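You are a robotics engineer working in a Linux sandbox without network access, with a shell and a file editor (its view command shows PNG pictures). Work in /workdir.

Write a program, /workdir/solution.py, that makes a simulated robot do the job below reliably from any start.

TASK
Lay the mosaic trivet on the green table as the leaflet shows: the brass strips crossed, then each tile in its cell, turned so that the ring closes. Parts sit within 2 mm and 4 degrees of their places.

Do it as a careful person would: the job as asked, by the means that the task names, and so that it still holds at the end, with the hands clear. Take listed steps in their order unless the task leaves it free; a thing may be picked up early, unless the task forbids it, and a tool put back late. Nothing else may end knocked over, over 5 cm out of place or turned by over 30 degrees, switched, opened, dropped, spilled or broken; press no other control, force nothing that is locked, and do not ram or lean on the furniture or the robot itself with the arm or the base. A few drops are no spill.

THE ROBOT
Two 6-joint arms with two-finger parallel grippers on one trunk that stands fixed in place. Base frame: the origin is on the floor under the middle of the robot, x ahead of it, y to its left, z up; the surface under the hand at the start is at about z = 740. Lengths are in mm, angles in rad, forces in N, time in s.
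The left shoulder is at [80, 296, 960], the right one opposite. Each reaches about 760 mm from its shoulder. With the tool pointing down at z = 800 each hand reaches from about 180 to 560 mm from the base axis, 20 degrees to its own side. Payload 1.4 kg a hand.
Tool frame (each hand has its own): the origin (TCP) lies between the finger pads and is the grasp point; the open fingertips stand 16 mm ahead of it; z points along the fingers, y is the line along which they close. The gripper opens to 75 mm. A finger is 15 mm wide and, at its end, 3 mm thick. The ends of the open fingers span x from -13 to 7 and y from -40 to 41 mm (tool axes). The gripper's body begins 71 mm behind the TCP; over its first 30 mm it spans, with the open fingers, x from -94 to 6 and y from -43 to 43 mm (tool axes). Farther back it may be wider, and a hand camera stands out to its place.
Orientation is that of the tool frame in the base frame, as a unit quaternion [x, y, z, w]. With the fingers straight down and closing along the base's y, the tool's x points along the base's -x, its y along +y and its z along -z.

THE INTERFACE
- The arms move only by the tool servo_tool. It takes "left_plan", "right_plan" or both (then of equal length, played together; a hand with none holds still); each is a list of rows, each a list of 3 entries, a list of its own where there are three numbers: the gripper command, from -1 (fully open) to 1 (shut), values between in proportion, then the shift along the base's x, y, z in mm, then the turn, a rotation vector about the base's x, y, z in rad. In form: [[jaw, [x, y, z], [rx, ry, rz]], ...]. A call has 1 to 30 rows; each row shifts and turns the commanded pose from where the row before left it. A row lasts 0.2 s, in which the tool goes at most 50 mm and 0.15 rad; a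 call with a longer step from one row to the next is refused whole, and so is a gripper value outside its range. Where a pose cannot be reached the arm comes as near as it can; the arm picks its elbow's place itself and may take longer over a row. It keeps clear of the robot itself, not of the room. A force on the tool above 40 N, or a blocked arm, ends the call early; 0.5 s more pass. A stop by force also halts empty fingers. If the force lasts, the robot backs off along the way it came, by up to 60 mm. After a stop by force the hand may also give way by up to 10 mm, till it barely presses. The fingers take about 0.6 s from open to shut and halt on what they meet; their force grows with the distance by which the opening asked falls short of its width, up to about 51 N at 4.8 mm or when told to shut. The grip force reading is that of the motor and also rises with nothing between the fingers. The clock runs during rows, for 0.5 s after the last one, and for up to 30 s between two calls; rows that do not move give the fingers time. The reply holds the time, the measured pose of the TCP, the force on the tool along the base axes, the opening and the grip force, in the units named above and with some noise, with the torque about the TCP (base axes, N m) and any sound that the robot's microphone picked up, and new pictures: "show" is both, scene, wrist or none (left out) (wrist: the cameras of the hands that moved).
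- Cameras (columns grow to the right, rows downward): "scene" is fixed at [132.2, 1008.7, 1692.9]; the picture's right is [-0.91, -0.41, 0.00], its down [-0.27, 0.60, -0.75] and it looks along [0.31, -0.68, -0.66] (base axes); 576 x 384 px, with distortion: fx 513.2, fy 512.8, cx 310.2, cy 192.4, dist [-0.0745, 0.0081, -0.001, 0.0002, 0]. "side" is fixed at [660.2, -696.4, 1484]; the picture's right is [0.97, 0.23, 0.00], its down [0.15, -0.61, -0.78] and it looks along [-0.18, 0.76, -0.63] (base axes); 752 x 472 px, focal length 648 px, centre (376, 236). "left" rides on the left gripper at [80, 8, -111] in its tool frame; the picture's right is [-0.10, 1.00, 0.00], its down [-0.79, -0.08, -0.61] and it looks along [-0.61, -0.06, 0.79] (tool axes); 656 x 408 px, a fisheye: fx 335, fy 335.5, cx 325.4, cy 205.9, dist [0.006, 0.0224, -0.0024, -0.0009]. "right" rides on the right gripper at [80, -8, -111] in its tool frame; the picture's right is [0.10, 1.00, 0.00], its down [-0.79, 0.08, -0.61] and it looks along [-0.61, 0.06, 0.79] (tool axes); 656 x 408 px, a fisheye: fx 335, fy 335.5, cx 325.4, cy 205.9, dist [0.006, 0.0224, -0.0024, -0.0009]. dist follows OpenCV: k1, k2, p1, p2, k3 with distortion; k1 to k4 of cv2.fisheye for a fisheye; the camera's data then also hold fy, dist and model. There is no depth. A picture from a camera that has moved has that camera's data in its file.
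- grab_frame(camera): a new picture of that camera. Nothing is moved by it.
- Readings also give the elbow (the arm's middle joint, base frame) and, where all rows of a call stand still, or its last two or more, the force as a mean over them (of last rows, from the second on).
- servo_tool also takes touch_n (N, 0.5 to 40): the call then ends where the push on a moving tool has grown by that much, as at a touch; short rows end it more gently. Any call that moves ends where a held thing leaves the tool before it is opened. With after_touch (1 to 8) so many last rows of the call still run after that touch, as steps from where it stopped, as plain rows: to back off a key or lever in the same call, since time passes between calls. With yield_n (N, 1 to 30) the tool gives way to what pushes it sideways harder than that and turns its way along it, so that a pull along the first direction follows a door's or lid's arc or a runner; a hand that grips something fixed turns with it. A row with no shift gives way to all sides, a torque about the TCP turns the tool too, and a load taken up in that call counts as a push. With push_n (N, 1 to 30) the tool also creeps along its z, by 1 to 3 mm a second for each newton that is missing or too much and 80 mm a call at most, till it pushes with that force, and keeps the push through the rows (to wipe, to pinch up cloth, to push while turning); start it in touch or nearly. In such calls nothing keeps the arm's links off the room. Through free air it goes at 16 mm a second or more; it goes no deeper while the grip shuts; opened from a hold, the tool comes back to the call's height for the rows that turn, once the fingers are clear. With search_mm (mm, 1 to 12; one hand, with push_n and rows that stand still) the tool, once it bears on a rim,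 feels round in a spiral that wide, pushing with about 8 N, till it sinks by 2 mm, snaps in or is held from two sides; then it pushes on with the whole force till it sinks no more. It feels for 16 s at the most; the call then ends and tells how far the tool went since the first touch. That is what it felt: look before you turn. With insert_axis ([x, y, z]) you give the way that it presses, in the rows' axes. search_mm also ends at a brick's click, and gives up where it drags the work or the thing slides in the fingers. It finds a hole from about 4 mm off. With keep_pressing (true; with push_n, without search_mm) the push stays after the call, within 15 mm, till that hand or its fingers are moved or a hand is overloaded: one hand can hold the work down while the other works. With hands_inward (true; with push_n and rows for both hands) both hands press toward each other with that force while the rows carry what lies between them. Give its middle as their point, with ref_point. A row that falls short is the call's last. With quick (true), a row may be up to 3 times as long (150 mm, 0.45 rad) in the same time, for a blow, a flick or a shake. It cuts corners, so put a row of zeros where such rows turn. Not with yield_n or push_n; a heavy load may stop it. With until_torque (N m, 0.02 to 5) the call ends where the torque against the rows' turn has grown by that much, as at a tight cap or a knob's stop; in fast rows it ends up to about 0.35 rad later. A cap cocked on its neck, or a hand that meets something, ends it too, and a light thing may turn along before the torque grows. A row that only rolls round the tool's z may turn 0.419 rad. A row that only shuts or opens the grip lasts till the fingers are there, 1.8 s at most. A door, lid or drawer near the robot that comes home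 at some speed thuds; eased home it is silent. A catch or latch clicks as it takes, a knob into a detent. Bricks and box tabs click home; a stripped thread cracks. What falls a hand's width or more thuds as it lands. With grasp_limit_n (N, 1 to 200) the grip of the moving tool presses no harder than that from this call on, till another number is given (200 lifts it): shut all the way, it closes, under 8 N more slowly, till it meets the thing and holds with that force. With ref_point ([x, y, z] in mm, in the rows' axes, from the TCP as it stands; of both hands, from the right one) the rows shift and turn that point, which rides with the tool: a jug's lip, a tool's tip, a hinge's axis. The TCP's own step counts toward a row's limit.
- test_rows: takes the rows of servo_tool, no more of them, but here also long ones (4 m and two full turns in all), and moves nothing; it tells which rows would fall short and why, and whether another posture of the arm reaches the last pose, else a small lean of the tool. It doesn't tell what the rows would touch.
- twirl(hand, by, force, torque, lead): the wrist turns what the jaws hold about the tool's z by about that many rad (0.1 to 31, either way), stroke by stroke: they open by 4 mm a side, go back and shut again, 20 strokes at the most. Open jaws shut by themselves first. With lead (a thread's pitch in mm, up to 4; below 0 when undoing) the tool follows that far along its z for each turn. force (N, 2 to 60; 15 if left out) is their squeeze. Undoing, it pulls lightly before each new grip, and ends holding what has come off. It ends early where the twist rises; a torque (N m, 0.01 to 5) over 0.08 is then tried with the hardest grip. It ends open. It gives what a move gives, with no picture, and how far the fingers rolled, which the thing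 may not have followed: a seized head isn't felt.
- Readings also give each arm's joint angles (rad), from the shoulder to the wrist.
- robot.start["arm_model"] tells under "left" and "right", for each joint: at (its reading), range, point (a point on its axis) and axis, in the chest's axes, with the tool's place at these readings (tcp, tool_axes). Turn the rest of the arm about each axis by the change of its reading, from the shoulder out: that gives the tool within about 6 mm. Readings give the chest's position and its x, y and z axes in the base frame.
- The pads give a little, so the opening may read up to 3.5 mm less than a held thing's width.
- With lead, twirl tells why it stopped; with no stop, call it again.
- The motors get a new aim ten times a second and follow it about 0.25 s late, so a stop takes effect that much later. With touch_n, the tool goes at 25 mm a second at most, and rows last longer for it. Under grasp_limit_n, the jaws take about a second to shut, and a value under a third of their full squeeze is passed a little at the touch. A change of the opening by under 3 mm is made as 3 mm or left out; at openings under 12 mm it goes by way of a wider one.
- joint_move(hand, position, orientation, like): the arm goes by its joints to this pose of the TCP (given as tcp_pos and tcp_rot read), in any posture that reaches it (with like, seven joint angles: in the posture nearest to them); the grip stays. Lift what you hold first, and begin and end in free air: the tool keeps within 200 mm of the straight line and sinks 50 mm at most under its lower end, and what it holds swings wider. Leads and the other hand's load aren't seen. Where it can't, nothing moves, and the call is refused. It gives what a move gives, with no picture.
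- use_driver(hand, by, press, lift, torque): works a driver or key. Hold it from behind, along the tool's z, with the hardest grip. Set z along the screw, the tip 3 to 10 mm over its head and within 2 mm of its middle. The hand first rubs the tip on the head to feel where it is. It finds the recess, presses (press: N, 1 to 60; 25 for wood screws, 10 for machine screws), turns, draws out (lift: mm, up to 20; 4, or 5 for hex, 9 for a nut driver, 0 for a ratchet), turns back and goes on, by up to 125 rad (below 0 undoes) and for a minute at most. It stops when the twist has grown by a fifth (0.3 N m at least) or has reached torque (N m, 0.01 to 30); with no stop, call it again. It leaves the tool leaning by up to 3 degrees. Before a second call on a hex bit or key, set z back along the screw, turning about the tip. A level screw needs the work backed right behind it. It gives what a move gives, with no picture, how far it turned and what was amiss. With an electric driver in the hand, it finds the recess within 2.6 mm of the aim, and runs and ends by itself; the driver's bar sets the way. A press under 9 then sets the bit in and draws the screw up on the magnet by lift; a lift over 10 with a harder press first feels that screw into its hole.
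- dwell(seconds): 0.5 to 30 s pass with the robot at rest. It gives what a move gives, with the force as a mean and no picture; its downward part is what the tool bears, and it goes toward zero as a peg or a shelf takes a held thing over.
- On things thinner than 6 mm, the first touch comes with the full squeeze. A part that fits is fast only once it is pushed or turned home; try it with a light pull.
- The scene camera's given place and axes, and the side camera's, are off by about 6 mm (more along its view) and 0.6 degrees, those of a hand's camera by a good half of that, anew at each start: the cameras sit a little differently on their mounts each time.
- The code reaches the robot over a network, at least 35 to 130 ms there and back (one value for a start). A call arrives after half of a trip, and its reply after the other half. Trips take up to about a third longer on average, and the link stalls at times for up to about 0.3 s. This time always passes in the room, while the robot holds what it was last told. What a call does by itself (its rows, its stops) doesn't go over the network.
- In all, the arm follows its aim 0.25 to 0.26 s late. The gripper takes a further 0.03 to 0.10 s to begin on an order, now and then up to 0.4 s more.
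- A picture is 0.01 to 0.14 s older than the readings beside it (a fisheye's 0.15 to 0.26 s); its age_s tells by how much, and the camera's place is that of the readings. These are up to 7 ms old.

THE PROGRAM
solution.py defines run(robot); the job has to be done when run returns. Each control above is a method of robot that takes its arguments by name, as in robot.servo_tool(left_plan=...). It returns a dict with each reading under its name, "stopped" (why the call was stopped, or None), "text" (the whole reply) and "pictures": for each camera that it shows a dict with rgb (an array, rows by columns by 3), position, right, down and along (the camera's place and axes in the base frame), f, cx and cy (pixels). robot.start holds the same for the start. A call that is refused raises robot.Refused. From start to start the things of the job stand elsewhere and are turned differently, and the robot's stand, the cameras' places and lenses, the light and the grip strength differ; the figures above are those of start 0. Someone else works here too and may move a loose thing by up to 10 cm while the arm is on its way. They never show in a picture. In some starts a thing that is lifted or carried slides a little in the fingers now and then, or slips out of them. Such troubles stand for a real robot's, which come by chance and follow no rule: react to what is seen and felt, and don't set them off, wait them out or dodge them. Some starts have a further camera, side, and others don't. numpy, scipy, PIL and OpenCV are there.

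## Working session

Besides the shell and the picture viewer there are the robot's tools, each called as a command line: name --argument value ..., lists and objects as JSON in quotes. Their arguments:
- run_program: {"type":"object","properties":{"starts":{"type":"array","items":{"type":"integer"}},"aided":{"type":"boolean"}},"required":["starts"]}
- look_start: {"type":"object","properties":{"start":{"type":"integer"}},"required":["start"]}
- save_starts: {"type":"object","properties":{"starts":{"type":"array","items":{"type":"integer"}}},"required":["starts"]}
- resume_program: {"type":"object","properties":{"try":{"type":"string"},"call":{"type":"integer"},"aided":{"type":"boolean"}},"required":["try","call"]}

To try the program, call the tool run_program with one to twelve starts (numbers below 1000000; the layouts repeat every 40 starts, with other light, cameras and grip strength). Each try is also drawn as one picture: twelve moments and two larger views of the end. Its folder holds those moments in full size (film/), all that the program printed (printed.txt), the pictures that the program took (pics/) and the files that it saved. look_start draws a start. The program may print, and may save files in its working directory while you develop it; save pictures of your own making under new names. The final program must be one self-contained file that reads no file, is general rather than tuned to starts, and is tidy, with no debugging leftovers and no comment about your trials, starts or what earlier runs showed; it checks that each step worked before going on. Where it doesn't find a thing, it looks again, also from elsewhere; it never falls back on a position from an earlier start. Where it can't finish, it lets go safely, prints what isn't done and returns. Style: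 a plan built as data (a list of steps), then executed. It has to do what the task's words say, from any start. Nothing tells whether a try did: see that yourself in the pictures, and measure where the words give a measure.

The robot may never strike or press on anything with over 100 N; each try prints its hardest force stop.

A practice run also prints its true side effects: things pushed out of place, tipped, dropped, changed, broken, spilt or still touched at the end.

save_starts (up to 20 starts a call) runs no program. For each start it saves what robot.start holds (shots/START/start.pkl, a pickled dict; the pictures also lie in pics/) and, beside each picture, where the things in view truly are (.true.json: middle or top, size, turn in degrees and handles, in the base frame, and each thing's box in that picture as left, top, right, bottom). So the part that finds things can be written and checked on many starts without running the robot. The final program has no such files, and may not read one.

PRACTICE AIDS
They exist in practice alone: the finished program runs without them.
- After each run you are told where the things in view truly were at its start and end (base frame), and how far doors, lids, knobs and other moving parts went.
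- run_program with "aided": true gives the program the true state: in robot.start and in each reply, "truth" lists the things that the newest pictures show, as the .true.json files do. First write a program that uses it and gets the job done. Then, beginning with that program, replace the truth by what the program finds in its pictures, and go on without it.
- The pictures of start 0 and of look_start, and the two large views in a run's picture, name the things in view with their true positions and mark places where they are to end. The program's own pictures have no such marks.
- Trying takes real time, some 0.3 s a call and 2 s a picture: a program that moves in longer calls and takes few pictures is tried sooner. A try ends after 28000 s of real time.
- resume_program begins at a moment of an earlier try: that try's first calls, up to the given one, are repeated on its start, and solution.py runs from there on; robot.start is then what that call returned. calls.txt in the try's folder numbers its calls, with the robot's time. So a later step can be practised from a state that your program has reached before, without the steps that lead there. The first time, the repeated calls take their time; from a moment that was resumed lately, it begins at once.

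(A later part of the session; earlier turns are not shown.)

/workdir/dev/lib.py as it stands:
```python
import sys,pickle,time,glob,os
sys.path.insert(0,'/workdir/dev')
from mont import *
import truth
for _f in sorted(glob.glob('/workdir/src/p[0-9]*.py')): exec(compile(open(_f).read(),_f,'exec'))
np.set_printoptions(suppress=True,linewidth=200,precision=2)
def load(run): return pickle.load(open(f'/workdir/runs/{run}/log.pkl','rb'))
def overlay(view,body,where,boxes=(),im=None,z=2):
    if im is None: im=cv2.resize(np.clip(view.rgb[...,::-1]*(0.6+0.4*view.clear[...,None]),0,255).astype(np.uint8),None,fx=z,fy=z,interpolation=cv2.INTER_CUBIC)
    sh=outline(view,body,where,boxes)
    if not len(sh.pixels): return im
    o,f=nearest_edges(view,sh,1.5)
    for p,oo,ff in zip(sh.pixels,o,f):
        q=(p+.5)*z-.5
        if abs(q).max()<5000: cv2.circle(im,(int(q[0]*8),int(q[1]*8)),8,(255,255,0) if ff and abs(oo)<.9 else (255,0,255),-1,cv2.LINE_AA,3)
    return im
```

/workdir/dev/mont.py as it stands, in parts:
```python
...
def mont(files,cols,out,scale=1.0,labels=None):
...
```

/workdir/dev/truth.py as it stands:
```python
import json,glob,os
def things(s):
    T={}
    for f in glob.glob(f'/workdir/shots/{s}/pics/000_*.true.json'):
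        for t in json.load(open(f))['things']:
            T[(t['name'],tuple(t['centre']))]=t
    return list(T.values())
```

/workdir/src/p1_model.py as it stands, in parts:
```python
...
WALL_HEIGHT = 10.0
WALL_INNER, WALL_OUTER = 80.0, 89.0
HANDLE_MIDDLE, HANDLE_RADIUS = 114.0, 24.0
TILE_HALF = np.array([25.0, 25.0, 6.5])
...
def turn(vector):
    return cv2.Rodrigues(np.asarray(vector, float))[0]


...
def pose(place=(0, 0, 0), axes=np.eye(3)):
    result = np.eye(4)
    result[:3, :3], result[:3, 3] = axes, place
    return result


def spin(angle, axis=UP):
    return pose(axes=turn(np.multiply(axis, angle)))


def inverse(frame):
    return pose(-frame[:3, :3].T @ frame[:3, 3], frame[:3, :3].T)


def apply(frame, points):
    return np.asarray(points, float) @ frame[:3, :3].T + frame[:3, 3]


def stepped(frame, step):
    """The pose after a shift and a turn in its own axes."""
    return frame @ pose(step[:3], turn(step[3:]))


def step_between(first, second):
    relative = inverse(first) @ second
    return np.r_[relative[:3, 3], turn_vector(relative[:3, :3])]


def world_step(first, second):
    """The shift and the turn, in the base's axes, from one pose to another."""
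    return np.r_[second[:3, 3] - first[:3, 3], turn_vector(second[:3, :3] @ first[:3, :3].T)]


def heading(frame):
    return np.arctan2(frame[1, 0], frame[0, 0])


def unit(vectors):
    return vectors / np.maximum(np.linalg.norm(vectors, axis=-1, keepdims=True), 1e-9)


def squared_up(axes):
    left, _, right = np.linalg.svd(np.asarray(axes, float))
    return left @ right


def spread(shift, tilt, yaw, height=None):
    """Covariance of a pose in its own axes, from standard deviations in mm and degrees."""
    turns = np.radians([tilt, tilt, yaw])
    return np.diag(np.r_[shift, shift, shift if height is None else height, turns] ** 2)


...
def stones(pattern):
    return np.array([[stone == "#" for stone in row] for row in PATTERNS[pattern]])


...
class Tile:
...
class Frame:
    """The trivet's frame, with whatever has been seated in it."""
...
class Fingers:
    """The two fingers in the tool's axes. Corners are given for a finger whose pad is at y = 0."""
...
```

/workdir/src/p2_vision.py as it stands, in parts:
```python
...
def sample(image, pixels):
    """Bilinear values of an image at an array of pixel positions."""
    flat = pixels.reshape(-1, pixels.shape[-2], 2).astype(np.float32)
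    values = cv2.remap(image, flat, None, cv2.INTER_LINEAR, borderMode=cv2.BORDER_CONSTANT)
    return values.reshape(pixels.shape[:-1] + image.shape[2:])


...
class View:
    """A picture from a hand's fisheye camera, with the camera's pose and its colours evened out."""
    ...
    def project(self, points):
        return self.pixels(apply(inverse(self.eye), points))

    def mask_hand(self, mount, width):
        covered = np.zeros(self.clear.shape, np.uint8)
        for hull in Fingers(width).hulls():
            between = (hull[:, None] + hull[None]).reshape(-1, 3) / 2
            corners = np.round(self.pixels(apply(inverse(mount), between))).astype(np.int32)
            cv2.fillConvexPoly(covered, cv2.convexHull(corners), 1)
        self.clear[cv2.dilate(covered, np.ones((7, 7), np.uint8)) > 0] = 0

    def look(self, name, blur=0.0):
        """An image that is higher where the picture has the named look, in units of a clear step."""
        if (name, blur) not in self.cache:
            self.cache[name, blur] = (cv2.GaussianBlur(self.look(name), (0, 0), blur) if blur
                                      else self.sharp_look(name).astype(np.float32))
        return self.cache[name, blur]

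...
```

View /workdir/view/a.png

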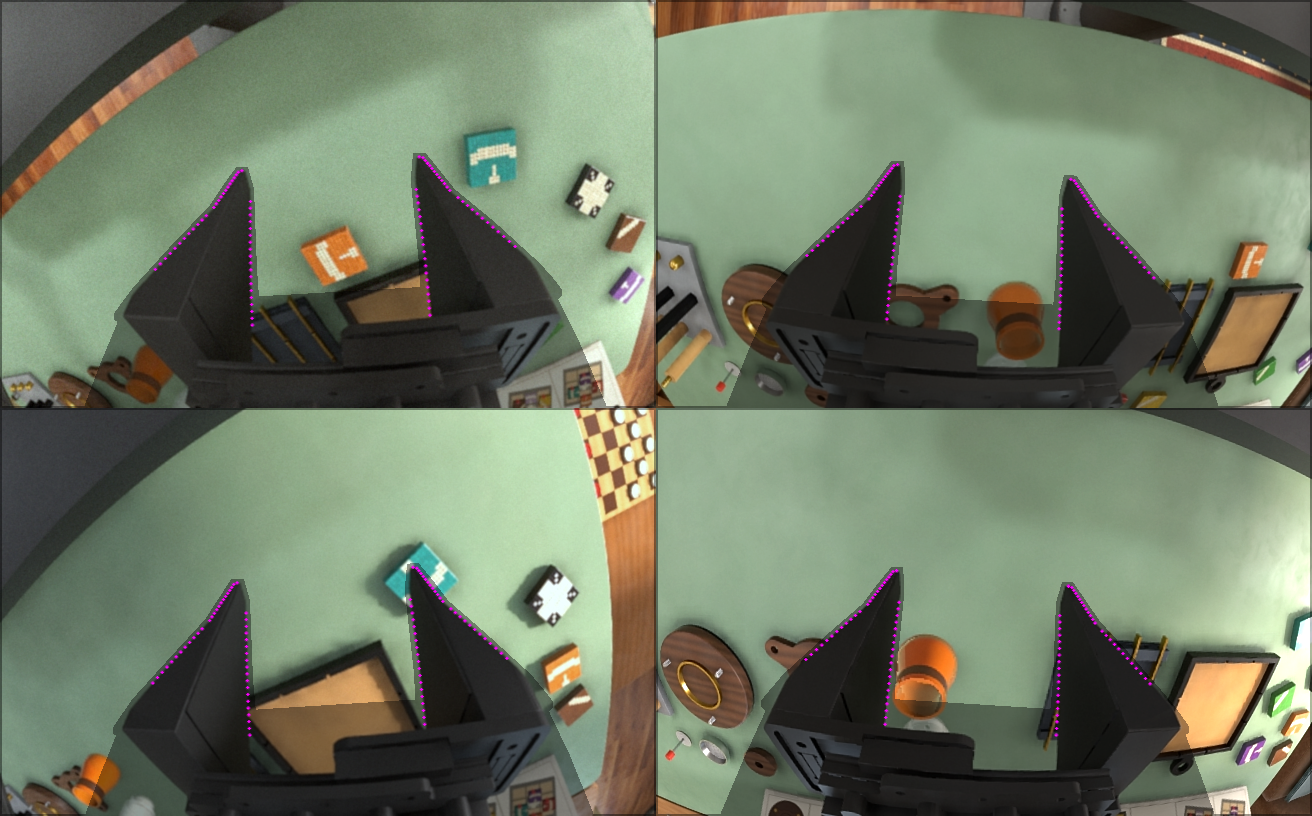

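```bash
cd /workdir; cat > src/p3_arm.py <<'EOF'

# ---------------------------------------------------------------------------- arms

HANDS = ("left", "right")
TURNING_JOINTS = [0, 1, 3, 4, 5, 6]
DOWN = pose(axes=np.diag([-1.0, 1.0, -1.0]))
FINGERTIP = np.array([6.3, 0.0, 16.0])


def hand_pose(place, yaw, lean):
    """The tool at a place, heading along yaw with its fingers leaning forward (degrees)."""
    return pose(place) @ spin(np.radians(yaw)) @ spin(np.radians(lean), (0, -1, 0)) @ DOWN


class Arm:
    """An arm's geometry, its calibration and its last readings."""

    def __init__(self, start, hand):
        self.hand = hand
        self.side = 1 if hand == "left" else -1
        model = start["arm_model"][hand]
        chest = pose(start["chest position"], squared_up(np.transpose(start["chest axes"])))
        self.rest = np.array(model["at"])[TURNING_JOINTS]
        self.limits = np.array(model["range"])[TURNING_JOINTS].T
        self.pivots = apply(chest, np.array(model["point"])[TURNING_JOINTS])
        self.axes = unit(np.array(model["axis"])[TURNING_JOINTS] @ chest[:3, :3].T)
        self.rest_tool = chest @ pose(model["tcp"], squared_up(np.transpose(model["tool_axes"])))
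        self.offsets = np.zeros(6)
        self.correction = np.eye(4)
        self.read(start)
        self.command = self.reading
        self.jaw = -1.0
        picture = start["pictures"][hand]
        axes = squared_up(np.transpose([picture["right"], picture["down"], picture["along"]]))
        self.mount = inverse(self.reading) @ pose(picture["position"], axes)
        self.held = None
        self.grip = None

    def read(self, reply):
        self.joints = np.array(reply[f"{self.hand}_joint angles"])[TURNING_JOINTS]
        self.reading = pose(reply[f"{self.hand}_tcp_pos"],
                            Rotation.from_quat(reply[f"{self.hand}_tcp_rot"]).as_matrix())
        self.width = reply[f"{self.hand}_width"]

    def forward(self, joints):
        """The tool's pose at these joint angles, and how each joint shifts and turns it."""
        link = np.eye(4)
        pivots, axes = np.empty((2, 6, 3))
        for index, angle in enumerate(joints - self.rest):
            pivots[index], axes[index] = apply(link, self.pivots[index]), link[:3, :3] @ self.axes[index]
            swing = turn(self.axes[index] * angle)
            link = link @ pose(self.pivots[index] - swing @ self.pivots[index], swing)
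        tool = link @ self.rest_tool
        return tool, np.vstack([np.cross(axes, tool[:3, 3] - pivots).T, axes.T])

    def tool_at(self, joints):
        """Where the tool truly is when the joints read so."""
        return self.forward(joints + self.offsets)[0]

    @property
    def tool(self):
        return self.correction @ self.tool_at(self.joints)

    def solve(self, target, seed=None):
        """Joint readings that put the tool at the target, and by how much they miss it."""
        if seed is None:
            offset = target[:3, 3] - 167 * target[:3, 2] - self.pivots[0]
            seed = np.array([-np.arctan2(offset[1], offset[0]), 0.7, 1.5, 0.7, 1.57, 0.0])
        joints, scale = seed.copy(), np.array([1, 1, 1, 200, 200, 200.0])
        for _ in range(30):
            tool, jacobian = self.forward(joints + self.offsets)
            error, jacobian = world_step(tool, target) * scale, jacobian * scale[:, None]
            step = np.linalg.solve(jacobian.T @ jacobian + 30 * np.eye(6), jacobian.T @ error)
            moved = np.clip(joints + step * min(1, 0.5 / (np.abs(step).max() + 1e-9)), *self.limits)
            moved[2] = max(moved[2], 0.35)
            joints, change = moved, np.abs(moved - joints).max()
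            if change < 1e-4:
                break
        return joints, np.linalg.norm(error)

EOF
cat > src/p4_world.py <<'EOF'

# ---------------------------------------------------------------------------- finding things

OFFSET_SPREAD = np.array([0.03, 0.03, 0.03, 0.04, 0.04, 0.04])
PLAY_SPREAD = np.array([0.007, 0.003, 0.003, 0.004, 0.007, 0.010])


class Grid:
    """A lattice over the table, for pictures redrawn as if seen from straight above."""

    def __init__(self, step, low=(130, -620), high=(880, 560)):
        self.step, self.low = step, np.array(low, float)
        self.places = np.stack(np.meshgrid(*(np.arange(a, b, step) for a, b in zip(low, high)),
                                           indexing="ij"), 2)

    def points(self, height):
        return np.dstack([self.places, np.full(self.places.shape[:2], height)])

    def index(self, points):
        cells = np.round((points[..., :2] - self.low) / self.step).astype(int)
        return tuple(np.clip(cells[..., axis], 0, self.places.shape[axis] - 1) for axis in range(2))

    def stencil(self, radius, angle):
        """Coordinates, in axes turned by the angle, of the lattice points round a centre."""
        span = np.arange(-round(radius / self.step), round(radius / self.step) + 1) * self.step
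        x, y = np.meshgrid(span, span, indexing="ij")
        return x * np.cos(angle) + y * np.sin(angle), y * np.cos(angle) - x * np.sin(angle)

    def peaks(self, scores, angles, least, apart):
        """Local maxima over place and angle as (score, x, y, angle), best first."""
        best = np.max(scores, 0)
        tops = (best > least) & (best == ndimage.maximum_filter(best, round(2 * apart / self.step) + 1))
        return sorted(((best[i, j], *self.places[i, j], angles[np.argmax([s[i, j] for s in scores])])
                       for i, j in np.argwhere(tops)), reverse=True)


def correlate(image, kernel):
    return cv2.filter2D(image, -1, kernel.astype(np.float32), borderType=cv2.BORDER_CONSTANT)


def frame_candidates(view, table):
    """Places where the picture shows a dark square ring of the frame's size."""
    grid, angles = Grid(4), np.radians(np.arange(-45, 45, 5))
    pixels = view.project(grid.points(table + CORK_HEIGHT + WALL_HEIGHT - 2))
    clear = sample(view.clear, pixels)
    dark = sample((view.rgb.max(2) < 0.55 * TABLE_COLOUR[1]).astype(np.float32), pixels) * clear
    dark = cv2.GaussianBlur(dark, (0, 0), 0.8)
    scores = []
    for angle in angles:
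        radius = np.max(np.abs(grid.stencil(148, angle)), 0)
        ring, beside = np.abs(radius - 84) < 5, np.abs(np.abs(radius - 84) - 17) < 4
        scores.append(correlate(dark, ring / ring.sum() - beside / beside.sum()))
    return grid.peaks(scores, angles, 0.25, 40)[:2]


def handle_evidence(view, frame):
    """How much each of the frame's four sides seems to carry the ring handle."""
    around = np.linspace(-2, 2, 16)
    circle = np.c_[np.cos(around), np.sin(around), np.zeros(16)]
    evidence = []
    for quarter in range(4):
        middle = frame @ spin(quarter * np.pi / 2) @ pose((HANDLE_MIDDLE, 0, 4))
        pixels = view.project(apply(middle, [circle * radius for radius in (3, 18, 32)]))
        hole, ring, outside = sample(view.look("dark"), pixels)
        clear = sample(view.clear, pixels).min(0) > 0.99
        evidence.append((np.tanh(ring - np.maximum(hole, outside)) * clear).sum())
    return np.array(evidence)


def tile_candidates(view, table, grid):
    """Places where a tile's pattern shows, as (score, pattern, pose)."""
    pixels = view.project(grid.points(table + 2 * TILE_HALF[2]))
    clear = sample(view.clear, pixels)
    light = np.minimum(sample(cv2.GaussianBlur(view.rgb.min(2), (0, 0), 0.7), pixels), 220) * clear
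    found = []
    for pattern in PATTERNS:
        angles = np.radians(np.arange(0, 90 if pattern == "centre" else 360, 12))
        white = cv2.GaussianBlur(np.kron(stones(pattern), np.ones((4, 4))), (0, 0), 1.2)
        scores = []
        for angle in angles:
            x, y = grid.stencil(36, angle)
            inside = np.maximum(np.abs(x), np.abs(y)) < 24
            kernel = ndimage.map_coordinates(white, [25.5 - 4 * x / STONE, 25.5 - 4 * y / STONE], order=1,
                                             mode="nearest")
            kernel = (kernel - kernel[inside].mean()) * inside
            mean, square, seen = (correlate(image, inside / inside.sum()) for image in (light, light ** 2, clear))
            deviation = np.sqrt((np.maximum(square - mean ** 2, 0) + 150) * inside.sum())
            scores.append(correlate(light, kernel / np.linalg.norm(kernel)) / deviation * (seen > 0.93))
        found += [(score, pattern, pose((x, y, table + TILE_HALF[2])) @ spin(angle))
                  for score, x, y, angle in grid.peaks(scores, angles, 0.58, 14)]
    return sorted(found, key=lambda candidate: -candidate[0])


def tile_colour(view, pattern, where):
    """The tile with this pattern whose colour is nearest to what shows there, and how far off that is."""
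    plain = ndimage.binary_erosion(~stones(pattern), border_value=pattern == "centre")
    points = np.array([((6 - row) * STONE, (6 - column) * STONE, TILE_HALF[2])
                       for row, column in np.argwhere(plain)])
    seen = np.median(sample(view.rgb, view.project(apply(where, points))[None])[0], 0)
    distances = {}
    for name, (its_pattern, _, colour) in TILES.items():
        if its_pattern == pattern:
            # Light scales a colour, and sheen adds white to it.
            mix = np.c_[colour, np.full(3, 100.0)]
            amounts = np.linalg.solve(mix.T @ mix + np.diag([600, 400]), mix.T @ seen + (600, 0))
            distances[name] = np.sqrt(np.sum((mix @ amounts - seen) ** 2) + 600 * (amounts[0] - 1) ** 2
                                      + 400 * min(amounts[1], 0) ** 2 * 9)
    name = min(distances, key=distances.get)
    return name, distances[name]


def strip_candidates(views, table, grid):
    """Places where the pictures show a brass line of a strip's length, as (score, pose)."""
    points = grid.points(table + 9)
    total, weight = np.zeros((2, *points.shape[:2]), np.float32)
    for view in views:
        pixels, way = view.project(points), view.eye[:3, 3] - points
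        share = sample(view.clear, pixels) * (200 * way[..., 2] / (way ** 2).sum(2)) ** 4
        total += share * np.clip(sample(view.look("brass"), pixels) - 0.6, 0, 1.5)
        weight += share
    brass = total / (weight + 1e-4)
    angles = np.radians(np.arange(-90, 90, 3))
    scores = []
    for angle in angles:
        x, y = grid.stencil(96, angle)
        line = np.clip(4 - np.abs(y), 0, 2) * (np.abs(x) < 82)
        ends = (np.abs(y) < 4) * (np.abs(np.abs(x) - 90) < 4)
        flanks = [(np.abs(side * y - 13) < 3) * (np.abs(x) < 82) for side in (-1, 1)]
        middle = correlate(brass, line / line.sum() - 0.1 * ends / ends.sum())
        scores.append(middle - np.maximum(*(correlate(brass, flank / flank.sum()) for flank in flanks)))
    found = []
    for score, x, y, angle in grid.peaks(scores, angles, 0.2, 10):
        where = pose((x, y, table + 9)) @ spin(angle)
        line = apply(where, np.outer(np.linspace(-80, 80, 17), (1, 0, 0)))
        shared = [(np.abs(apply(inverse(other), line)[:, :2]) < (88, 9)).all(1).sum() for _, other in found]
        if max(shared, default=0) < 6:
            found.append((score, where))
    return found


class World:
    """What is known of the table, the frame and the parts, and the arms' calibration."""

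    def __init__(self, start):
        self.arms = {hand: Arm(start, hand) for hand in HANDS}
        self.table = 740.0
        self.frame = Frame()
        self.tiles = {colour: Tile(colour) for colour in TILES}
        self.strips = []
        # Errors of the left arm's joint offsets, the right arm's, and the frame's pose.
        self.covariance = np.diag(np.r_[OFFSET_SPREAD, OFFSET_SPREAD, np.zeros(6)] ** 2)
        self.covariance[12:, 12:] = spread(40, 0.1, 10, height=3)

    def boxes(self, without=None):
        """Everything known that can hide something else."""
        loose = [part for part in [*self.tiles.values(), *self.strips]
                 if part.pose is not None and part.seat is None and part is not without]
        return ([(self.frame.pose @ where, half) for where, half in self.frame.boxes()]
                + [(part.pose, part.half) for part in loose])

    def frame_sensitivity(self, arm, joints):
        """How the frame's apparent pose depends on the filter's state, and its scatter from joint play."""
        tool, jacobian = arm.forward(joints + arm.offsets)
        lever, axes = self.frame.pose[:3, 3] - tool[:3, 3], self.frame.pose[:3, :3]
        by_joints = -np.vstack([axes.T @ (jacobian[:3] + np.cross(jacobian[3:].T, lever).T),
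                                axes.T @ jacobian[3:]])
        sensitivity = np.c_[np.zeros((6, 12)), np.eye(6)]
        sensitivity[:, 6 * HANDS.index(arm.hand):][:, :6] = by_joints
        return sensitivity, by_joints * PLAY_SPREAD ** 2 @ by_joints.T + spread(0.5, 0.1, 0.1)

    def calibrate(self, arm, joints, view, seen):
        """Take in a fit of the frame: refine the joint offsets and the frame's pose, and place the camera."""
        sensitivity, scatter = self.frame_sensitivity(arm, joints)
        expected = sensitivity @ self.covariance @ sensitivity.T + scatter
        weight = seen.information @ np.linalg.inv(expected @ seen.information + np.eye(6))
        gain = self.covariance @ sensitivity.T @ weight
        surprise = step_between(self.frame.pose, seen.pose)
        change = gain @ surprise
        self.covariance = self.covariance - gain @ sensitivity @ self.covariance
        self.covariance = (self.covariance + self.covariance.T) / 2
        for index, hand in enumerate(HANDS):
            self.arms[hand].offsets = self.arms[hand].offsets + change[6 * index:6 * index + 6]
        apparent = stepped(self.frame.pose, expected @ weight @ surprise)
        self.frame.pose = stepped(self.frame.pose, change[12:])
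        self.table = self.frame.pose[2, 3] - CORK_HEIGHT
        view.eye = self.frame.pose @ inverse(apparent) @ view.eye
        return surprise @ weight @ surprise

EOF
cat > dev/t.py <<'EOF'
from lib import *
def survey(s,verbose=True):
    log=load(f'009_start{s}');W=World(log[0][2]);shots=[]
    for l in log[1:]:
        for h in HANDS:
            a=W.arms[h];a.read(l[2]);shots.append((a,a.joints,View(l[2]['pictures'][h],a.mount)))
            if s==0: print(world_step(a.reading,a.tool),end=' ')
    for a in W.arms.values():
        fs=[fit(v,Fingers(75.05),np.eye(4),spread(3.5,.3,.3)) for b,q,v in shots if b is a]
        a.mount=inverse(stepped(np.eye(4),np.median([step_between(np.eye(4),f.pose) for f in fs],0)))@a.mount
    C=[]
    for a,q,v in shots:
        v.mask_hand(a.mount,75);v.eye=a.tool_at(q)@a.mount;C.append(frame_candidates(v,740))
    order=np.argsort([-c[0][0] if c else 0 for c in C]);rel={};ev=0
    for i in order:
        a,q,v=shots[i];old=v.eye;v.eye=a.tool_at(q)@a.mount;f=None
        if W.frame.pose is not None:
            H,S=W.frame_sensitivity(a,q);f=fit(v,W.frame,W.frame.pose,H@W.covariance@H.T+S);how='pred'
        if (f is None or f.support<.6) and C[i]:
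            sc,x,y,an=C[i][0];seed=v.eye@inverse(old)@pose((x,y,752))@spin(an)
            f=fit(v,W.frame,seed,spread(6,3,3,12));how='tmpl'
            if W.frame.pose is None: W.frame.pose=pose((x,y,752))@spin(an)
        chi=-1
        if f.support>.6 and f.visible>.25: chi=W.calibrate(a,q,v,f);rel[i]=inverse(W.frame.pose)@v.eye;ev=ev+handle_evidence(v,W.frame.pose)
        if verbose: print(s,i,a.hand,how,np.round(C[i][0][0],2) if C[i] else 0,'sup %.2f vis %.2f chi %.1f'%(f.support,f.visible,chi))
    for i,(a,q,v) in enumerate(shots): v.eye=W.frame.pose@rel[i] if i in rel else a.tool_at(q)@a.mount
    print(s,W.frame.pose[:3,3],np.degrees(heading(W.frame.pose)).round(1),len(rel),ev,W.arms['left'].offsets*1000,W.arms['right'].offsets*1000)
    return W,shots,log
if __name__=='__main__':
    for s in (0,5,7,12,16,19,20,23,25,26):
        W,shots,log=survey(s,s in(0,23))
    g=Grid(.25,W.frame.pose[:2,3]+[70,-40],W.frame.pose[:2,3]+[150,40]);ims=[]
    for a,q,v in shots:
        u=v.project(g.points(W.table+16))
        if sample(v.clear,u).mean()>.9: ims.append(np.clip(sample(v.rgb,u)[...,::-1]*1.3,0,255).astype(np.uint8))
    mont(ims,4,'/workdir/view/a.png')
EOF
cd dev; time python3 t.py
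```

```text
[-0.2   0.11 -0.21 -0.   -0.   -0.  ] [-0.    0.28 -0.13  0.   -0.   -0.  ] [-0.46  0.28  0.13  0.   -0.   -0.  ] [-0.22 -0.2  -0.08 -0.    0.   -0.  ] [-0.42 -0.22 -0.04 -0.    0.   -0.  ] [-0.19 -0.13  0.54 -0.    0.    0.  ] [ 0.27  0.07  0.17 -0.   -0.    0.  ] [-0.45  0.49 -0.08 -0.    0.    0.  ] [-0.34  0.43  0.19  0.    0.    0.  ] [-0.62  0.01 -0.03  0.    0.   -0.  ] [-0.4   0.3  -0.09 -0.   -0.    0.  ] [-0.13 -0.29 -0.1  -0.   -0.    0.  ] 0 8 left tmpl 0.66 sup 0.99 vis 0.79 chi 0.1
0 2 left pred 0.64 sup 0.99 vis 0.93 chi 0.3
0 3 right pred 0.59 sup 0.99 vis 0.58 chi 0.4
0 5 right pred 0.57 sup 0.68 vis 1.00 chi 2.0
0 4 left pred 0.52 sup 0.90 vis 0.83 chi 1.2
0 11 right pred 0.49 sup 0.92 vis 0.83 chi 2.1
0 6 left pred 0.41 sup 1.00 vis 0.45 chi 1.2
0 9 right pred 0.31 sup 0.95 vis 0.58 chi 2.7
0 1 right tmpl 0.26 sup 0.26 vis 0.92 chi -1.0
0 10 left tmpl 0.26 sup 0.28 vis 0.91 chi -1.0
0 0 left pred 0.26 sup 1.00 vis 0.08 chi -1.0
0 7 right pred 0 sup 0.87 vis 0.44 chi 3.8
0 [527.88 108.21 751.3 ] -0.3 9 [  9.48 -10.5  -10.48 -38.68] [-3.47  1.95 -6.22 17.08 -6.61 -7.67] [-3.92  3.29 -5.02 19.46 14.5   9.66]
5 [483.45  22.48 752.01] 2.1 10 [ 42.89  -8.25  -9.83 -18.93] [-34.99  11.   -13.73  38.81  -7.26 -40.1 ] [ 28.14   7.74 -21.18 -35.78 -10.15   5.01]
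7 [519.7  -87.31 751.63] -1.5 9 [  0.56 -27.23 -14.86 -19.52] [ -1.72  13.36  -0.51  -2.99   4.01 -10.46] [ -2.71   7.63 -12.43  42.15 -29.15 -33.87]
12 [486.04 115.88 752.65] 1.0 8 [  7.83 -10.54  -6.27 -11.85] [-23.93  -1.14  -8.69  -0.44   3.51  70.51] [  7.12   2.99 -17.54 -31.78  -6.3   15.41]
16 [473.96 -40.94 750.8 ] -0.2 10 [ 12.11 -41.63  -7.07 -21.57] [  2.78   7.18  -7.84  30.36   8.93 -48.04] [  7.36   3.22   2.48  28.35  12.26 -41.46]
19 [526.92 -94.47 751.25] -0.3 9 [ -5.2  -24.51 -10.48 -30.59] [ -5.58   7.43  -7.85   2.81 -37.41 -61.25] [ -4.04   0.78  -1.75  23.9    9.5  -47.23]
20 [469.71  29.47 750.3 ] 2.6 10 [ 12.73 -18.74 -10.58 -29.95] [-31.89  18.15   1.63 105.62  36.33 -12.48] [52.43  7.2  -9.16 -9.95 15.04 -7.82]
23 3 right tmpl 0.66 sup 1.00 vis 0.82 chi 2.2
23 2 left pred 0.66 sup 0.95 vis 0.87 chi 1.9
23 8 left pred 0.61 sup 0.98 vis 0.83 chi 2.2
23 6 left pred 0.49 sup 1.00 vis 0.64 chi 1.2
23 0 left pred 0.49 sup 0.94 vis 0.72 chi 4.0
23 4 left pred 0.39 sup 0.99 vis 0.49 chi 0.5
23 5 right pred 0.38 sup 0.88 vis 0.69 chi 0.3
23 11 right pred 0.35 sup 0.81 vis 0.59 chi 6.2
23 1 right tmpl 0.28 sup 0.00 vis 0.00 chi -1.0
23 9 right pred 0.28 sup 0.96 vis 0.83 chi 3.1
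23 7 right pred 0 sup 0.96 vis 0.41 chi 1.7
23 10 left pred 0 sup 0.00 vis 0.00 chi -1.0
23 [473.09   5.52 751.23] 0.1 10 [ 60.01 -40.54  -9.87 -26.09] [ -2.79  11.72 -11.62  35.45 -19.13 -14.78] [ 22.69   3.01  -2.43  24.64  39.99 -46.36]
25 [490.13  17.83 752.21] 1.2 10 [ 29.98 -19.26  -7.79 -33.28] [-18.07   7.34 -19.05  -1.04   7.43 -23.6 ] [ 36.99   4.32 -18.82 -46.59  43.2   28.05]
26 [493.87  -9.24 751.98] -2.4 10 [ 31.53 -11.06  -7.56 -10.11] [ 31.7    7.87 -30.9  -76.99 -17.31 -19.52] [-43.97  16.19 -26.64  25.81   8.06  69.45]
real	0m24.705s
user	0m24.304s
sys	0m0.577s
```

View /workdir/view/a.png

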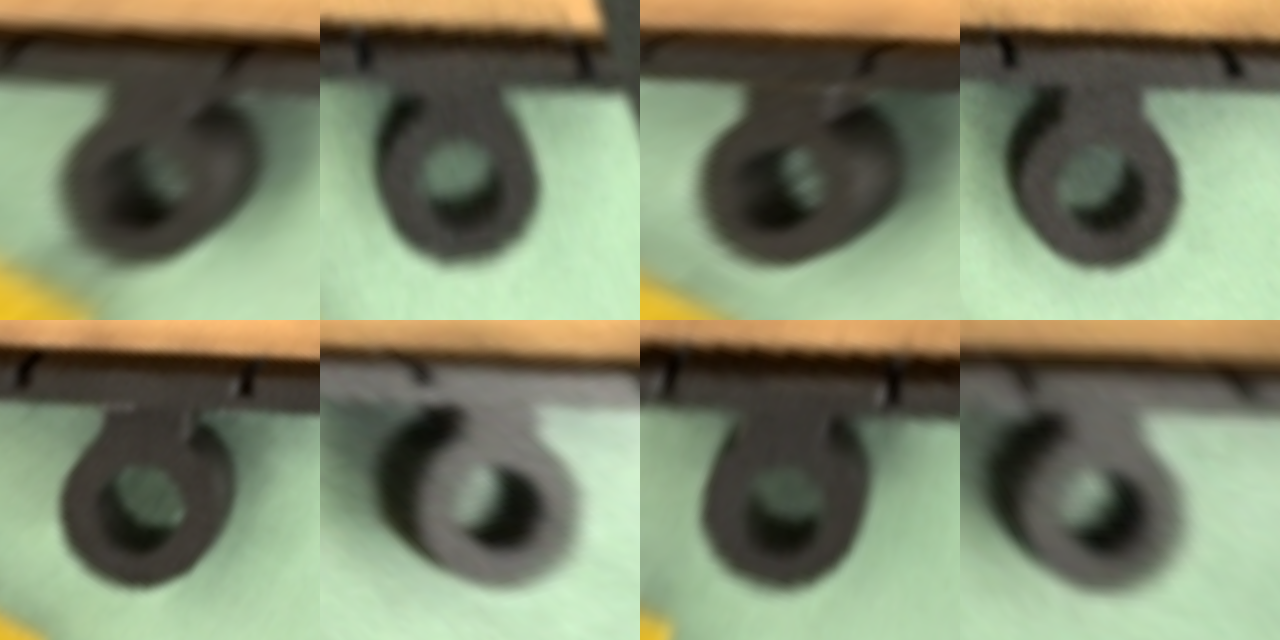

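```bash
cd /workdir; python3 - <<'EOF'
import re
s=open('src/p1_model.py').read().replace("HANDLE_MIDDLE, HANDLE_RADIUS = 114.0, 24.0","HANDLE_MIDDLE, HANDLE_RADIUS = 118.0, 20.0");open('src/p1_model.py','w').write(s)
s=open('src/p3_arm.py').read().replace("seed = np.array([-np.arctan2(offset[1], offset[0]), 0.7, 1.5, 0.7, 1.57, 0.0])","seed = np.array([self.axes[0, 2] * np.arctan2(offset[1], offset[0]), 0.7, 1.5, 0.7, 1.57, 0.0])");open('src/p3_arm.py','w').write(s)
s=open('src/p4_world.py').read()
s=s.replace("""pose((HANDLE_MIDDLE, 0, 4))
        pixels = view.project(apply(middle, [circle * radius for radius in (3, 18, 32)]))
        hole, ring, outside = sample(view.look("dark"), pixels)""","""pose((HANDLE_MIDDLE, 0, WALL_HEIGHT - 2))
        pixels = view.project(apply(middle, [circle * (HANDLE_RADIUS + more) for more in (-4, 12)]))
        ring, outside = sample(view.look("dark"), pixels)""").replace("ring - np.maximum(hole, outside)","ring - outside")
open('src/p4_world.py','w').write(s)
EOF
cp dev/t.py dev/sv.py; sed -i 's/return W,shots,log/W.rel=rel;return W,shots,log/' dev/sv.py
cat > dev/t.py <<'EOF'
from sv import *
from scipy.optimize import least_squares
F={0:(530,110),7:(530,-90),19:(530,-90),20:(480,10),26:(480,10),5:(480,10),12:(480,110),16:(480,-40),23:(480,10),25:(480,10)}
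D=[]
for s in F:
    W,shots,log=survey(s,False);Ft=pose((*F[s],752))
    for h in HANDS:
        a=W.arms[h];qs=[np.array(l[2][h+'_joint angles'])[TURNING_JOINTS] for l in log]
        D.append((s,a,[(q,np.sign(q-qs[i//2]),Ft@W.rel[i]@inverse(a.mount)) for i,(b,q,v) in enumerate(shots) if b is a and i in W.rel]))
pickle.dump([(s,a.__dict__,o) for s,a,o in D],open('/workdir/dev/cal.pkl','wb'))
for s,a,o in D:
    print(s,a.hand)
    if s in(20,26,5):
      for q,sg,T in o:
        print('    pos err',world_step(a.forward(q)[0],T)[:3],'rot(tool)',np.degrees(step_between(a.forward(q)[0],T)[3:]),' dq',(a.solve(T,q)[0]+a.offsets-q)*1000,sg[[0,4,5]])
EOF
cd dev; python3 t.py | grep -v '^[0-9]* \(left\|right\)$' | tail -42
```

```text
[-0.2   0.11 -0.21 -0.   -0.   -0.  ] [-0.    0.28 -0.13  0.   -0.   -0.  ] [-0.46  0.28  0.13  0.   -0.   -0.  ] [-0.22 -0.2  -0.08 -0.    0.   -0.  ] [-0.42 -0.22 -0.04 -0.    0.   -0.  ] [-0.19 -0.13  0.54 -0.    0.    0.  ] [ 0.27  0.07  0.17 -0.   -0.    0.  ] [-0.45  0.49 -0.08 -0.    0.    0.  ] [-0.34  0.43  0.19  0.    0.    0.  ] [-0.62  0.01 -0.03  0.    0.   -0.  ] [-0.4   0.3  -0.09 -0.   -0.    0.  ] [-0.13 -0.29 -0.1  -0.   -0.    0.  ] 0 [527.92 108.3  751.3 ] -0.3 9 [ 67.02   1.55  -2.33 -30.  ] [-3.72  1.97 -6.24 17.1  -6.7  -7.64] [-3.65  3.39 -5.02 19.1  14.54  9.72]
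7 [519.73 -87.38 751.62] -1.5 9 [ 31.5   -0.58 -14.78  -6.8 ] [ -1.64  13.5   -0.9   -2.74   4.07 -10.44] [ -2.86   7.69 -12.47  42.14 -29.16 -33.95]
19 [526.92 -94.48 751.24] -0.3 9 [ 48.43  -6.39  -5.06 -24.09] [ -5.58   7.44  -7.86   2.81 -37.4  -61.28] [ -4.02   0.83  -1.85  23.98   9.54 -47.22]
20 [469.69  29.47 750.31] 2.6 10 [ 78.96 -11.18  -2.61 -12.32] [-31.94  18.07   1.83 105.51  36.24 -12.46] [52.45  7.2  -9.19 -9.91 15.04 -7.86]
26 [493.86  -9.27 751.98] -2.4 10 [89.69 -0.73 -3.08 -9.05] [ 31.76   7.92 -30.94 -76.98 -17.32 -19.45] [-44.05  16.12 -26.39  25.63   8.01  69.4 ]
5 [483.45  22.49 752.01] 2.1 10 [ 92.26  22.47  -2.65 -19.45] [-35.    10.97 -13.72  38.83  -7.25 -40.11] [ 28.15   7.76 -21.22 -35.76 -10.15   5.01]
12 [486.04 115.88 752.65] 1.0 8 [51.43 -4.69 -2.99 -8.86] [-23.95  -1.14  -8.69  -0.44   3.51  70.51] [  7.11   3.01 -17.58 -31.76  -6.3   15.38]
16 [473.96 -40.93 750.8 ] -0.2 10 [ 82.57 -19.03  -3.28  -2.4 ] [  2.75   7.12  -7.72  30.3    8.92 -48.03] [  7.37   3.25   2.43  28.38  12.24 -41.47]
23 [473.09   5.53 751.25] 0.1 10 [ 79.37  32.24  -3.02 -18.48] [ -2.8   11.7  -11.66  35.52 -19.13 -14.76] [ 22.68   2.85  -2.23  24.44  40.01 -46.28]
25 [490.37  17.6  752.26] 1.1 10 [73.69 -7.53 -1.83 -2.23] [-18.78   6.47 -20.15   0.64   7.29 -24.81] [ 36.01   4.43 -19.2  -46.38  42.87  27.78]
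    pos err [-3.41 -2.13 11.59] rot(tool) [-1.35  7.5   2.72]  dq [ 31.55  87.86 -99.57 140.22  28.47 -12.03] [-1.  1. -1.]
    pos err [-2.1  -4.41  3.07] rot(tool) [-0.99  6.85  1.53]  dq [  23.9   121.24 -186.79  182.77   29.92   -0.62] [ 1. -1.  0.]
    pos err [-5.62 -1.33 -9.46] rot(tool) [-0.74  7.48  0.83]  dq [  16.15  151.58 -247.71  222.15   39.3    -4.14] [ 1. -1. -1.]
    pos err [ -4.31  13.35 -10.96] rot(tool) [-3.2   7.16  1.64]  dq [  -2.34  162.52 -275.92  240.99   49.1   -24.87] [1. 1. 1.]
    pos err [ 2.33 16.52 -1.46] rot(tool) [-4.78  5.92  1.28]  dq [ -15.58  148.89 -238.59  214.45   45.05  -33.09] [ 1. -1.  1.]
    pos err [-0.02  1.67 -0.15] rot(tool) [ 1.09 -1.04 -0.85]  dq [ 13.26  -7.51  11.18 -13.77  24.8   -1.86] [-1.  1.  1.]
    pos err [-1.12  0.12  0.17] rot(tool) [ 0.93 -0.48 -0.89]  dq [  8.08 -15.68  29.14 -20.47  19.75  -8.26] [-1.  1. -1.]
    pos err [-0.06  0.26  0.87] rot(tool) [ 0.81 -0.5  -0.71]  dq [  5.97 -14.44  23.41 -20.11  14.72  -6.31] [-1. -1. -1.]
    pos err [0.25 0.95 0.9 ] rot(tool) [ 0.69 -0.71 -0.86]  dq [  7.79 -15.15  18.91 -17.59  10.3   -7.26] [-1.  1.  1.]
    pos err [ 1.57 -0.39  0.6 ] rot(tool) [ 0.85 -1.09 -0.83]  dq [  7.87 -13.96   7.16 -13.59  10.    -7.76] [-1.  1.  1.]
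    pos err [ 1.78  4.45 -5.12] rot(tool) [ 0.55 -6.43  0.62]  dq [ -25.7   -87.03   84.16 -107.65  -19.88  -39.34] [1. 1. 1.]
    pos err [0.61 5.08 1.07] rot(tool) [ 0.47 -5.78  0.64]  dq [ -19.53  -98.76  136.87 -136.76  -22.62  -29.84] [ 1. -1.  1.]
    pos err [-1.99  4.51  8.23] rot(tool) [-0.1  -5.66  0.84]  dq [ -14.19 -123.04  195.11 -168.98  -20.52  -21.2 ] [ 1. -1. -1.]
    pos err [-2.92 -5.81  9.  ] rot(tool) [ 0.98 -5.56  0.69]  dq [  10.5  -126.19  208.58 -180.03   -7.23   -4.2 ] [1. 1. 1.]
    pos err [-3.   -8.76  2.21] rot(tool) [ 2.18 -4.91  0.32]  dq [  18.53 -105.99  164.82 -152.15   -3.69   11.45] [ 1. -1.  1.]
    pos err [ 0.25 -0.14 -0.97] rot(tool) [1.81 0.45 4.16]  dq [  2.48  19.89 -29.82  29.35  26.26  75.49] [-1.  1.  1.]
    pos err [-2.39 -1.71 -2.5 ] rot(tool) [0.98 1.12 3.93]  dq [ -2.25  11.28 -14.14  23.99  14.29  67.25] [-1.  1. -1.]
    pos err [-3.32  8.22 -0.83] rot(tool) [0.07 1.   4.41]  dq [ 11.26   6.36 -10.35  20.53   7.09  86.6 ] [-1. -1. -1.]
    pos err [-3.85  1.04  2.06] rot(tool) [-0.01  0.52  4.36]  dq [-6.18 -7.16  5.2  11.01  0.65 69.84] [-1.  1.  1.]
    pos err [-4.81  3.02  3.71] rot(tool) [-0.01 -0.03  4.63]  dq [ -3.87 -22.24  13.57   8.07   0.87  77.13] [-1.  1.  0.]
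    pos err [3.66 2.06 3.89] rot(tool) [0.87 1.43 2.51]  dq [ -5.1   33.14 -47.9   41.48 -10.   -47.72] [1. 1. 1.]
    pos err [  0.64 -16.48  -1.8 ] rot(tool) [0.02 1.29 1.76]  dq [ 42.6   19.97 -21.04  23.81   2.07  12.12] [ 1. -1.  1.]
    pos err [ 0.33  1.39 -3.89] rot(tool) [0.96 2.04 2.12]  dq [ -2.78  50.61 -78.7   66.35 -10.94 -42.07] [ 1. -1. -1.]
    pos err [ 0.08  7.27 -4.04] rot(tool) [0.18 2.33 2.57]  dq [-10.94  44.27 -71.8   67.9   -8.55 -54.44] [1. 1. 1.]
    pos err [ 2.    8.55 -1.5 ] rot(tool) [-0.89  1.93  2.23]  dq [-13.31  37.96 -55.13  53.85   3.6  -51.64] [ 1. -1.  1.]
    pos err [-2.64  6.35 -0.17] rot(tool) [-0.7  -2.46  0.72]  dq [ 15.36 -51.85  85.04 -77.43   5.4   27.27] [-1.  1.  1.]
    pos err [-1.96  3.16  2.94] rot(tool) [-0.29 -2.56  0.54]  dq [  6.11 -63.44 110.49 -91.85   0.66  13.8 ] [-1.  1. -1.]
    pos err [-2.46  6.35  4.34] rot(tool) [-0.37 -2.83  0.53]  dq [  7.23 -69.3  110.74 -89.69 -11.42  18.96] [-1. -1. -1.]
    pos err [-1.12  0.18  0.98] rot(tool) [-0.56 -3.19  0.8 ]  dq [ -7.87 -63.19  89.14 -79.87 -16.71   6.82] [-1.  1.  1.]
    pos err [ 0.24  0.96 -2.2 ] rot(tool) [-0.6  -3.58  0.93]  dq [ -8.44 -52.66  50.15 -58.55 -15.67   6.57] [-1.  1.  1.]
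```

```bash
cd /workdir; cat > dev/t.py <<'EOF'
from lib import *
from scipy.optimize import least_squares
D=pickle.load(open('/workdir/dev/cal.pkl','rb'))
def run(name,sg,show=False):
    R=[];X=[]
    for s,d,o in D:
        a=Arm.__new__(Arm);a.__dict__=d;idx=np.flatnonzero(sg)
        def res(y,raw=False):
            x=np.zeros(len(sg));x[idx]=y*sg[idx];r=[]
            for q,sn,T in o:
                dq=x[:6].copy();dq[[0,4,5]]-=x[9:12]*sn[[0,4,5]]
                P=a.forward(q+dq)[0]@pose(x[15:18],turn(x[6:9]))
                P=pose(a.pivots[0])@pose(x[18:21],turn(x[12:15]))@pose(-a.pivots[0])@P
                e=world_step(P,T);r.append(np.r_[e[:3],e[3:]*250])
            if raw: return np.array(r),x
            return np.r_[np.concatenate(r)/1.2,y]
        y=least_squares(res,np.zeros(len(idx))).x;r,x=res(y,True);R.append(r);X.append(x)
        if show: print(s,a.hand[0],(x[:15]*1000).round(0),np.sqrt((r**2).mean()).round(1))
    R=np.vstack(R);X=np.array(X);print(name,np.sqrt((R**2).mean(0)),'\n   rms',np.sqrt((X**2).mean(0))*np.r_[[1000]*15,[1]*6],'\n   mean',X.mean(0)*np.r_[[1000]*15,[1]*6])
z=lambda n:[0]*n
run('off',np.array([.05]*6+z(3)+[.008]*3+z(9)))
run('off+tool',np.array([.03]*6+[.06]*3+[.008]*3+z(9)),True)
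run('off+base',np.array([.05]*6+z(3)+[.008]*3+[.02]*3+z(3)+[10]*3))
run('off+tool+base',np.array([.03]*6+[.06]*3+[.008]*3+[.02]*2+z(7)))
run('off+tooltrans',np.array([.05]*6+z(3)+[.008]*3+z(3)+[15]*3+z(3)))
EOF
cd dev; python3 t.py
```

```text
off [3.01 3.57 1.77 1.7  1.84 0.88] 
   rms [10.65 42.2  63.22 61.62 20.71 39.96  0.    0.    0.    3.59  2.97  2.59  0.    0.    0.    0.    0.    0.    0.    0.    0.  ] 
   mean [  2.84   8.65 -15.13  12.41   3.57  -9.37   0.     0.     0.     1.55  -1.3    0.74   0.     0.     0.     0.     0.     0.     0.     0.     0.  ]
0 l [ -7.  10. -22.  24.  -6.  -4.  -0.   1.   3.   0.  -1.   2.   0.   0.   0.] 0.8
0 r [ -5.  20. -32.  21.  -5.   7.  14.   8.  -4.  -0.  -8.   4.   0.   0.   0.] 1.7
7 l [ -2.  21. -17.   5.  -8.  33. -12.   1.  24.   5.  -0.   4.   0.   0.   0.] 1.7
7 r [  3.  55. -96.  64.  14. -57. -47.  12.   3.   0.  -1.   3.   0.   0.   0.] 2.3
19 l [-16.  20. -31.  24. -32. -12.  -1. -12.  52.  -0.   0.  -3.   0.   0.   0.] 1.4
19 r [ -3.  20. -37.  36.   1.  -2.   9.   4. -51.  -0.  -0.   1.   0.   0.   0.] 0.9
20 l [  1.  61. -86. 104.  18.  42. -22.  43.  73.  11.  -4.   4.   0.   0.   0.] 3.4
20 r [  3.   5. -10.   9.   5.   4.  11. -17. -15.   0.   1.   0.   0.   0.   0.] 0.6
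26 l [  6. -39.  47. -47.   0. -45.  13. -61. -40.  -0.   2.  -2.   0.   0.   0.] 2.9
26 r [ -5.   8. -12.  25. -17.  57.  19. -11.  13.  -0.  -9.  -0.   0.   0.   0.] 1.7
5 l [-11.  33. -46.  45. -25.   2. -21.   1.  52.   1.  -4.  -0.   0.   0.   0.] 3.7
5 r [  4. -15.  19. -15. -13.  -2.   4. -40.  18.   0.  -2.  -2.   0.   0.   0.] 1.5
12 l [ -1.   1.  -5.   6.   2.  10.  -1. -12. -66.   2.   0.  -2.   0.   0.   0.] 0.8
12 r [  1. -11.  15. -22. -12. -10.   6. -29.  35.   0.   1.   1.   0.   0.   0.] 2.1
16 l [ -7.  21. -34.  39.   1.  -4.  -7.   2.  51.   3.   1.   2.   0.   0.   0.] 1.2
16 r [ -0.  24. -33.  33.  -3.  10.  12.   9. -62.  -0.  -4.  -3.   0.   0.   0.] 2.3
23 l [-12.  32. -49.  50. -24. -14.  -7.   0.  12.   2.  -1.   4.   0.   0.   0.] 2.2
23 r [ 13.  28. -45.  37.  18.  24.  20.   4. -78.   1.  -3.  -1.   0.   0.   0.] 1.8
25 l [ -0.   1.  -8.   8.   2. -11.  -6. -17.  14.   0.  -0.   0.   0.   0.   0.] 1.3
25 r [ 26. -24.  31. -28.  43.  -1.   3. -41.  41.   2.   2.  -0.   0.   0.   0.] 1.5
off+tool [2.19 3.53 1.22 1.5  1.45 0.87] 
   rms [ 8.97 27.47 40.98 39.2  16.93 25.22 15.67 23.34 42.69  2.83  3.25  2.44  0.    0.    0.    0.    0.    0.    0.    0.    0.  ] 
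   mean [ -0.59  13.66 -22.54  20.74  -1.97   1.27  -0.69  -7.76   3.82   1.28  -1.45   0.59   0.     0.     0.     0.     0.     0.     0.     0.     0.  ]
off+base [1.2  2.16 1.13 0.87 1.28 0.78] 
   rms [ 8.83 21.72 33.62 44.29 20.48 37.56  0.    0.    0.    1.83  3.07  1.86  4.79 18.03  1.41  0.    0.    0.   11.11  3.    9.97] 
   mean [  2.59  14.35 -19.32  26.58   0.15  -7.9    0.     0.     0.     0.93  -0.51   0.57   0.67 -16.71   0.48   0.     0.     0.     2.48   0.13  -5.63]
off+tool+base [2.16 3.52 1.18 1.05 1.32 0.77] 
   rms [ 8.76 38.68 38.54 34.61 16.87 23.29 14.9  24.27 38.74  3.17  2.8   2.41  4.7  17.04  0.    0.    0.    0.    0.    0.    0.  ] 
   mean [  0.74  24.06 -19.47  15.59  -0.04  -1.95  -0.07  -3.52   3.19   1.5   -1.08   0.84   0.43 -12.71   0.     0.     0.     0.     0.     0.     0.  ]
off+tooltrans [1.42 3.01 1.34 1.59 1.48 0.85] 
   rms [ 9.35 22.96 39.43 62.56 20.3  41.33  0.    0.    0.    2.08  3.86  1.96  0.    0.    0.    6.46  4.91  6.71  0.    0.    0.  ] 
   mean [  0.94   8.85   1.85  -5.06   3.63 -10.91   0.     0.     0.     0.99  -1.62   0.46   0.     0.     0.    -0.56  -0.06  -4.52   0.     0.     0.  ]
```

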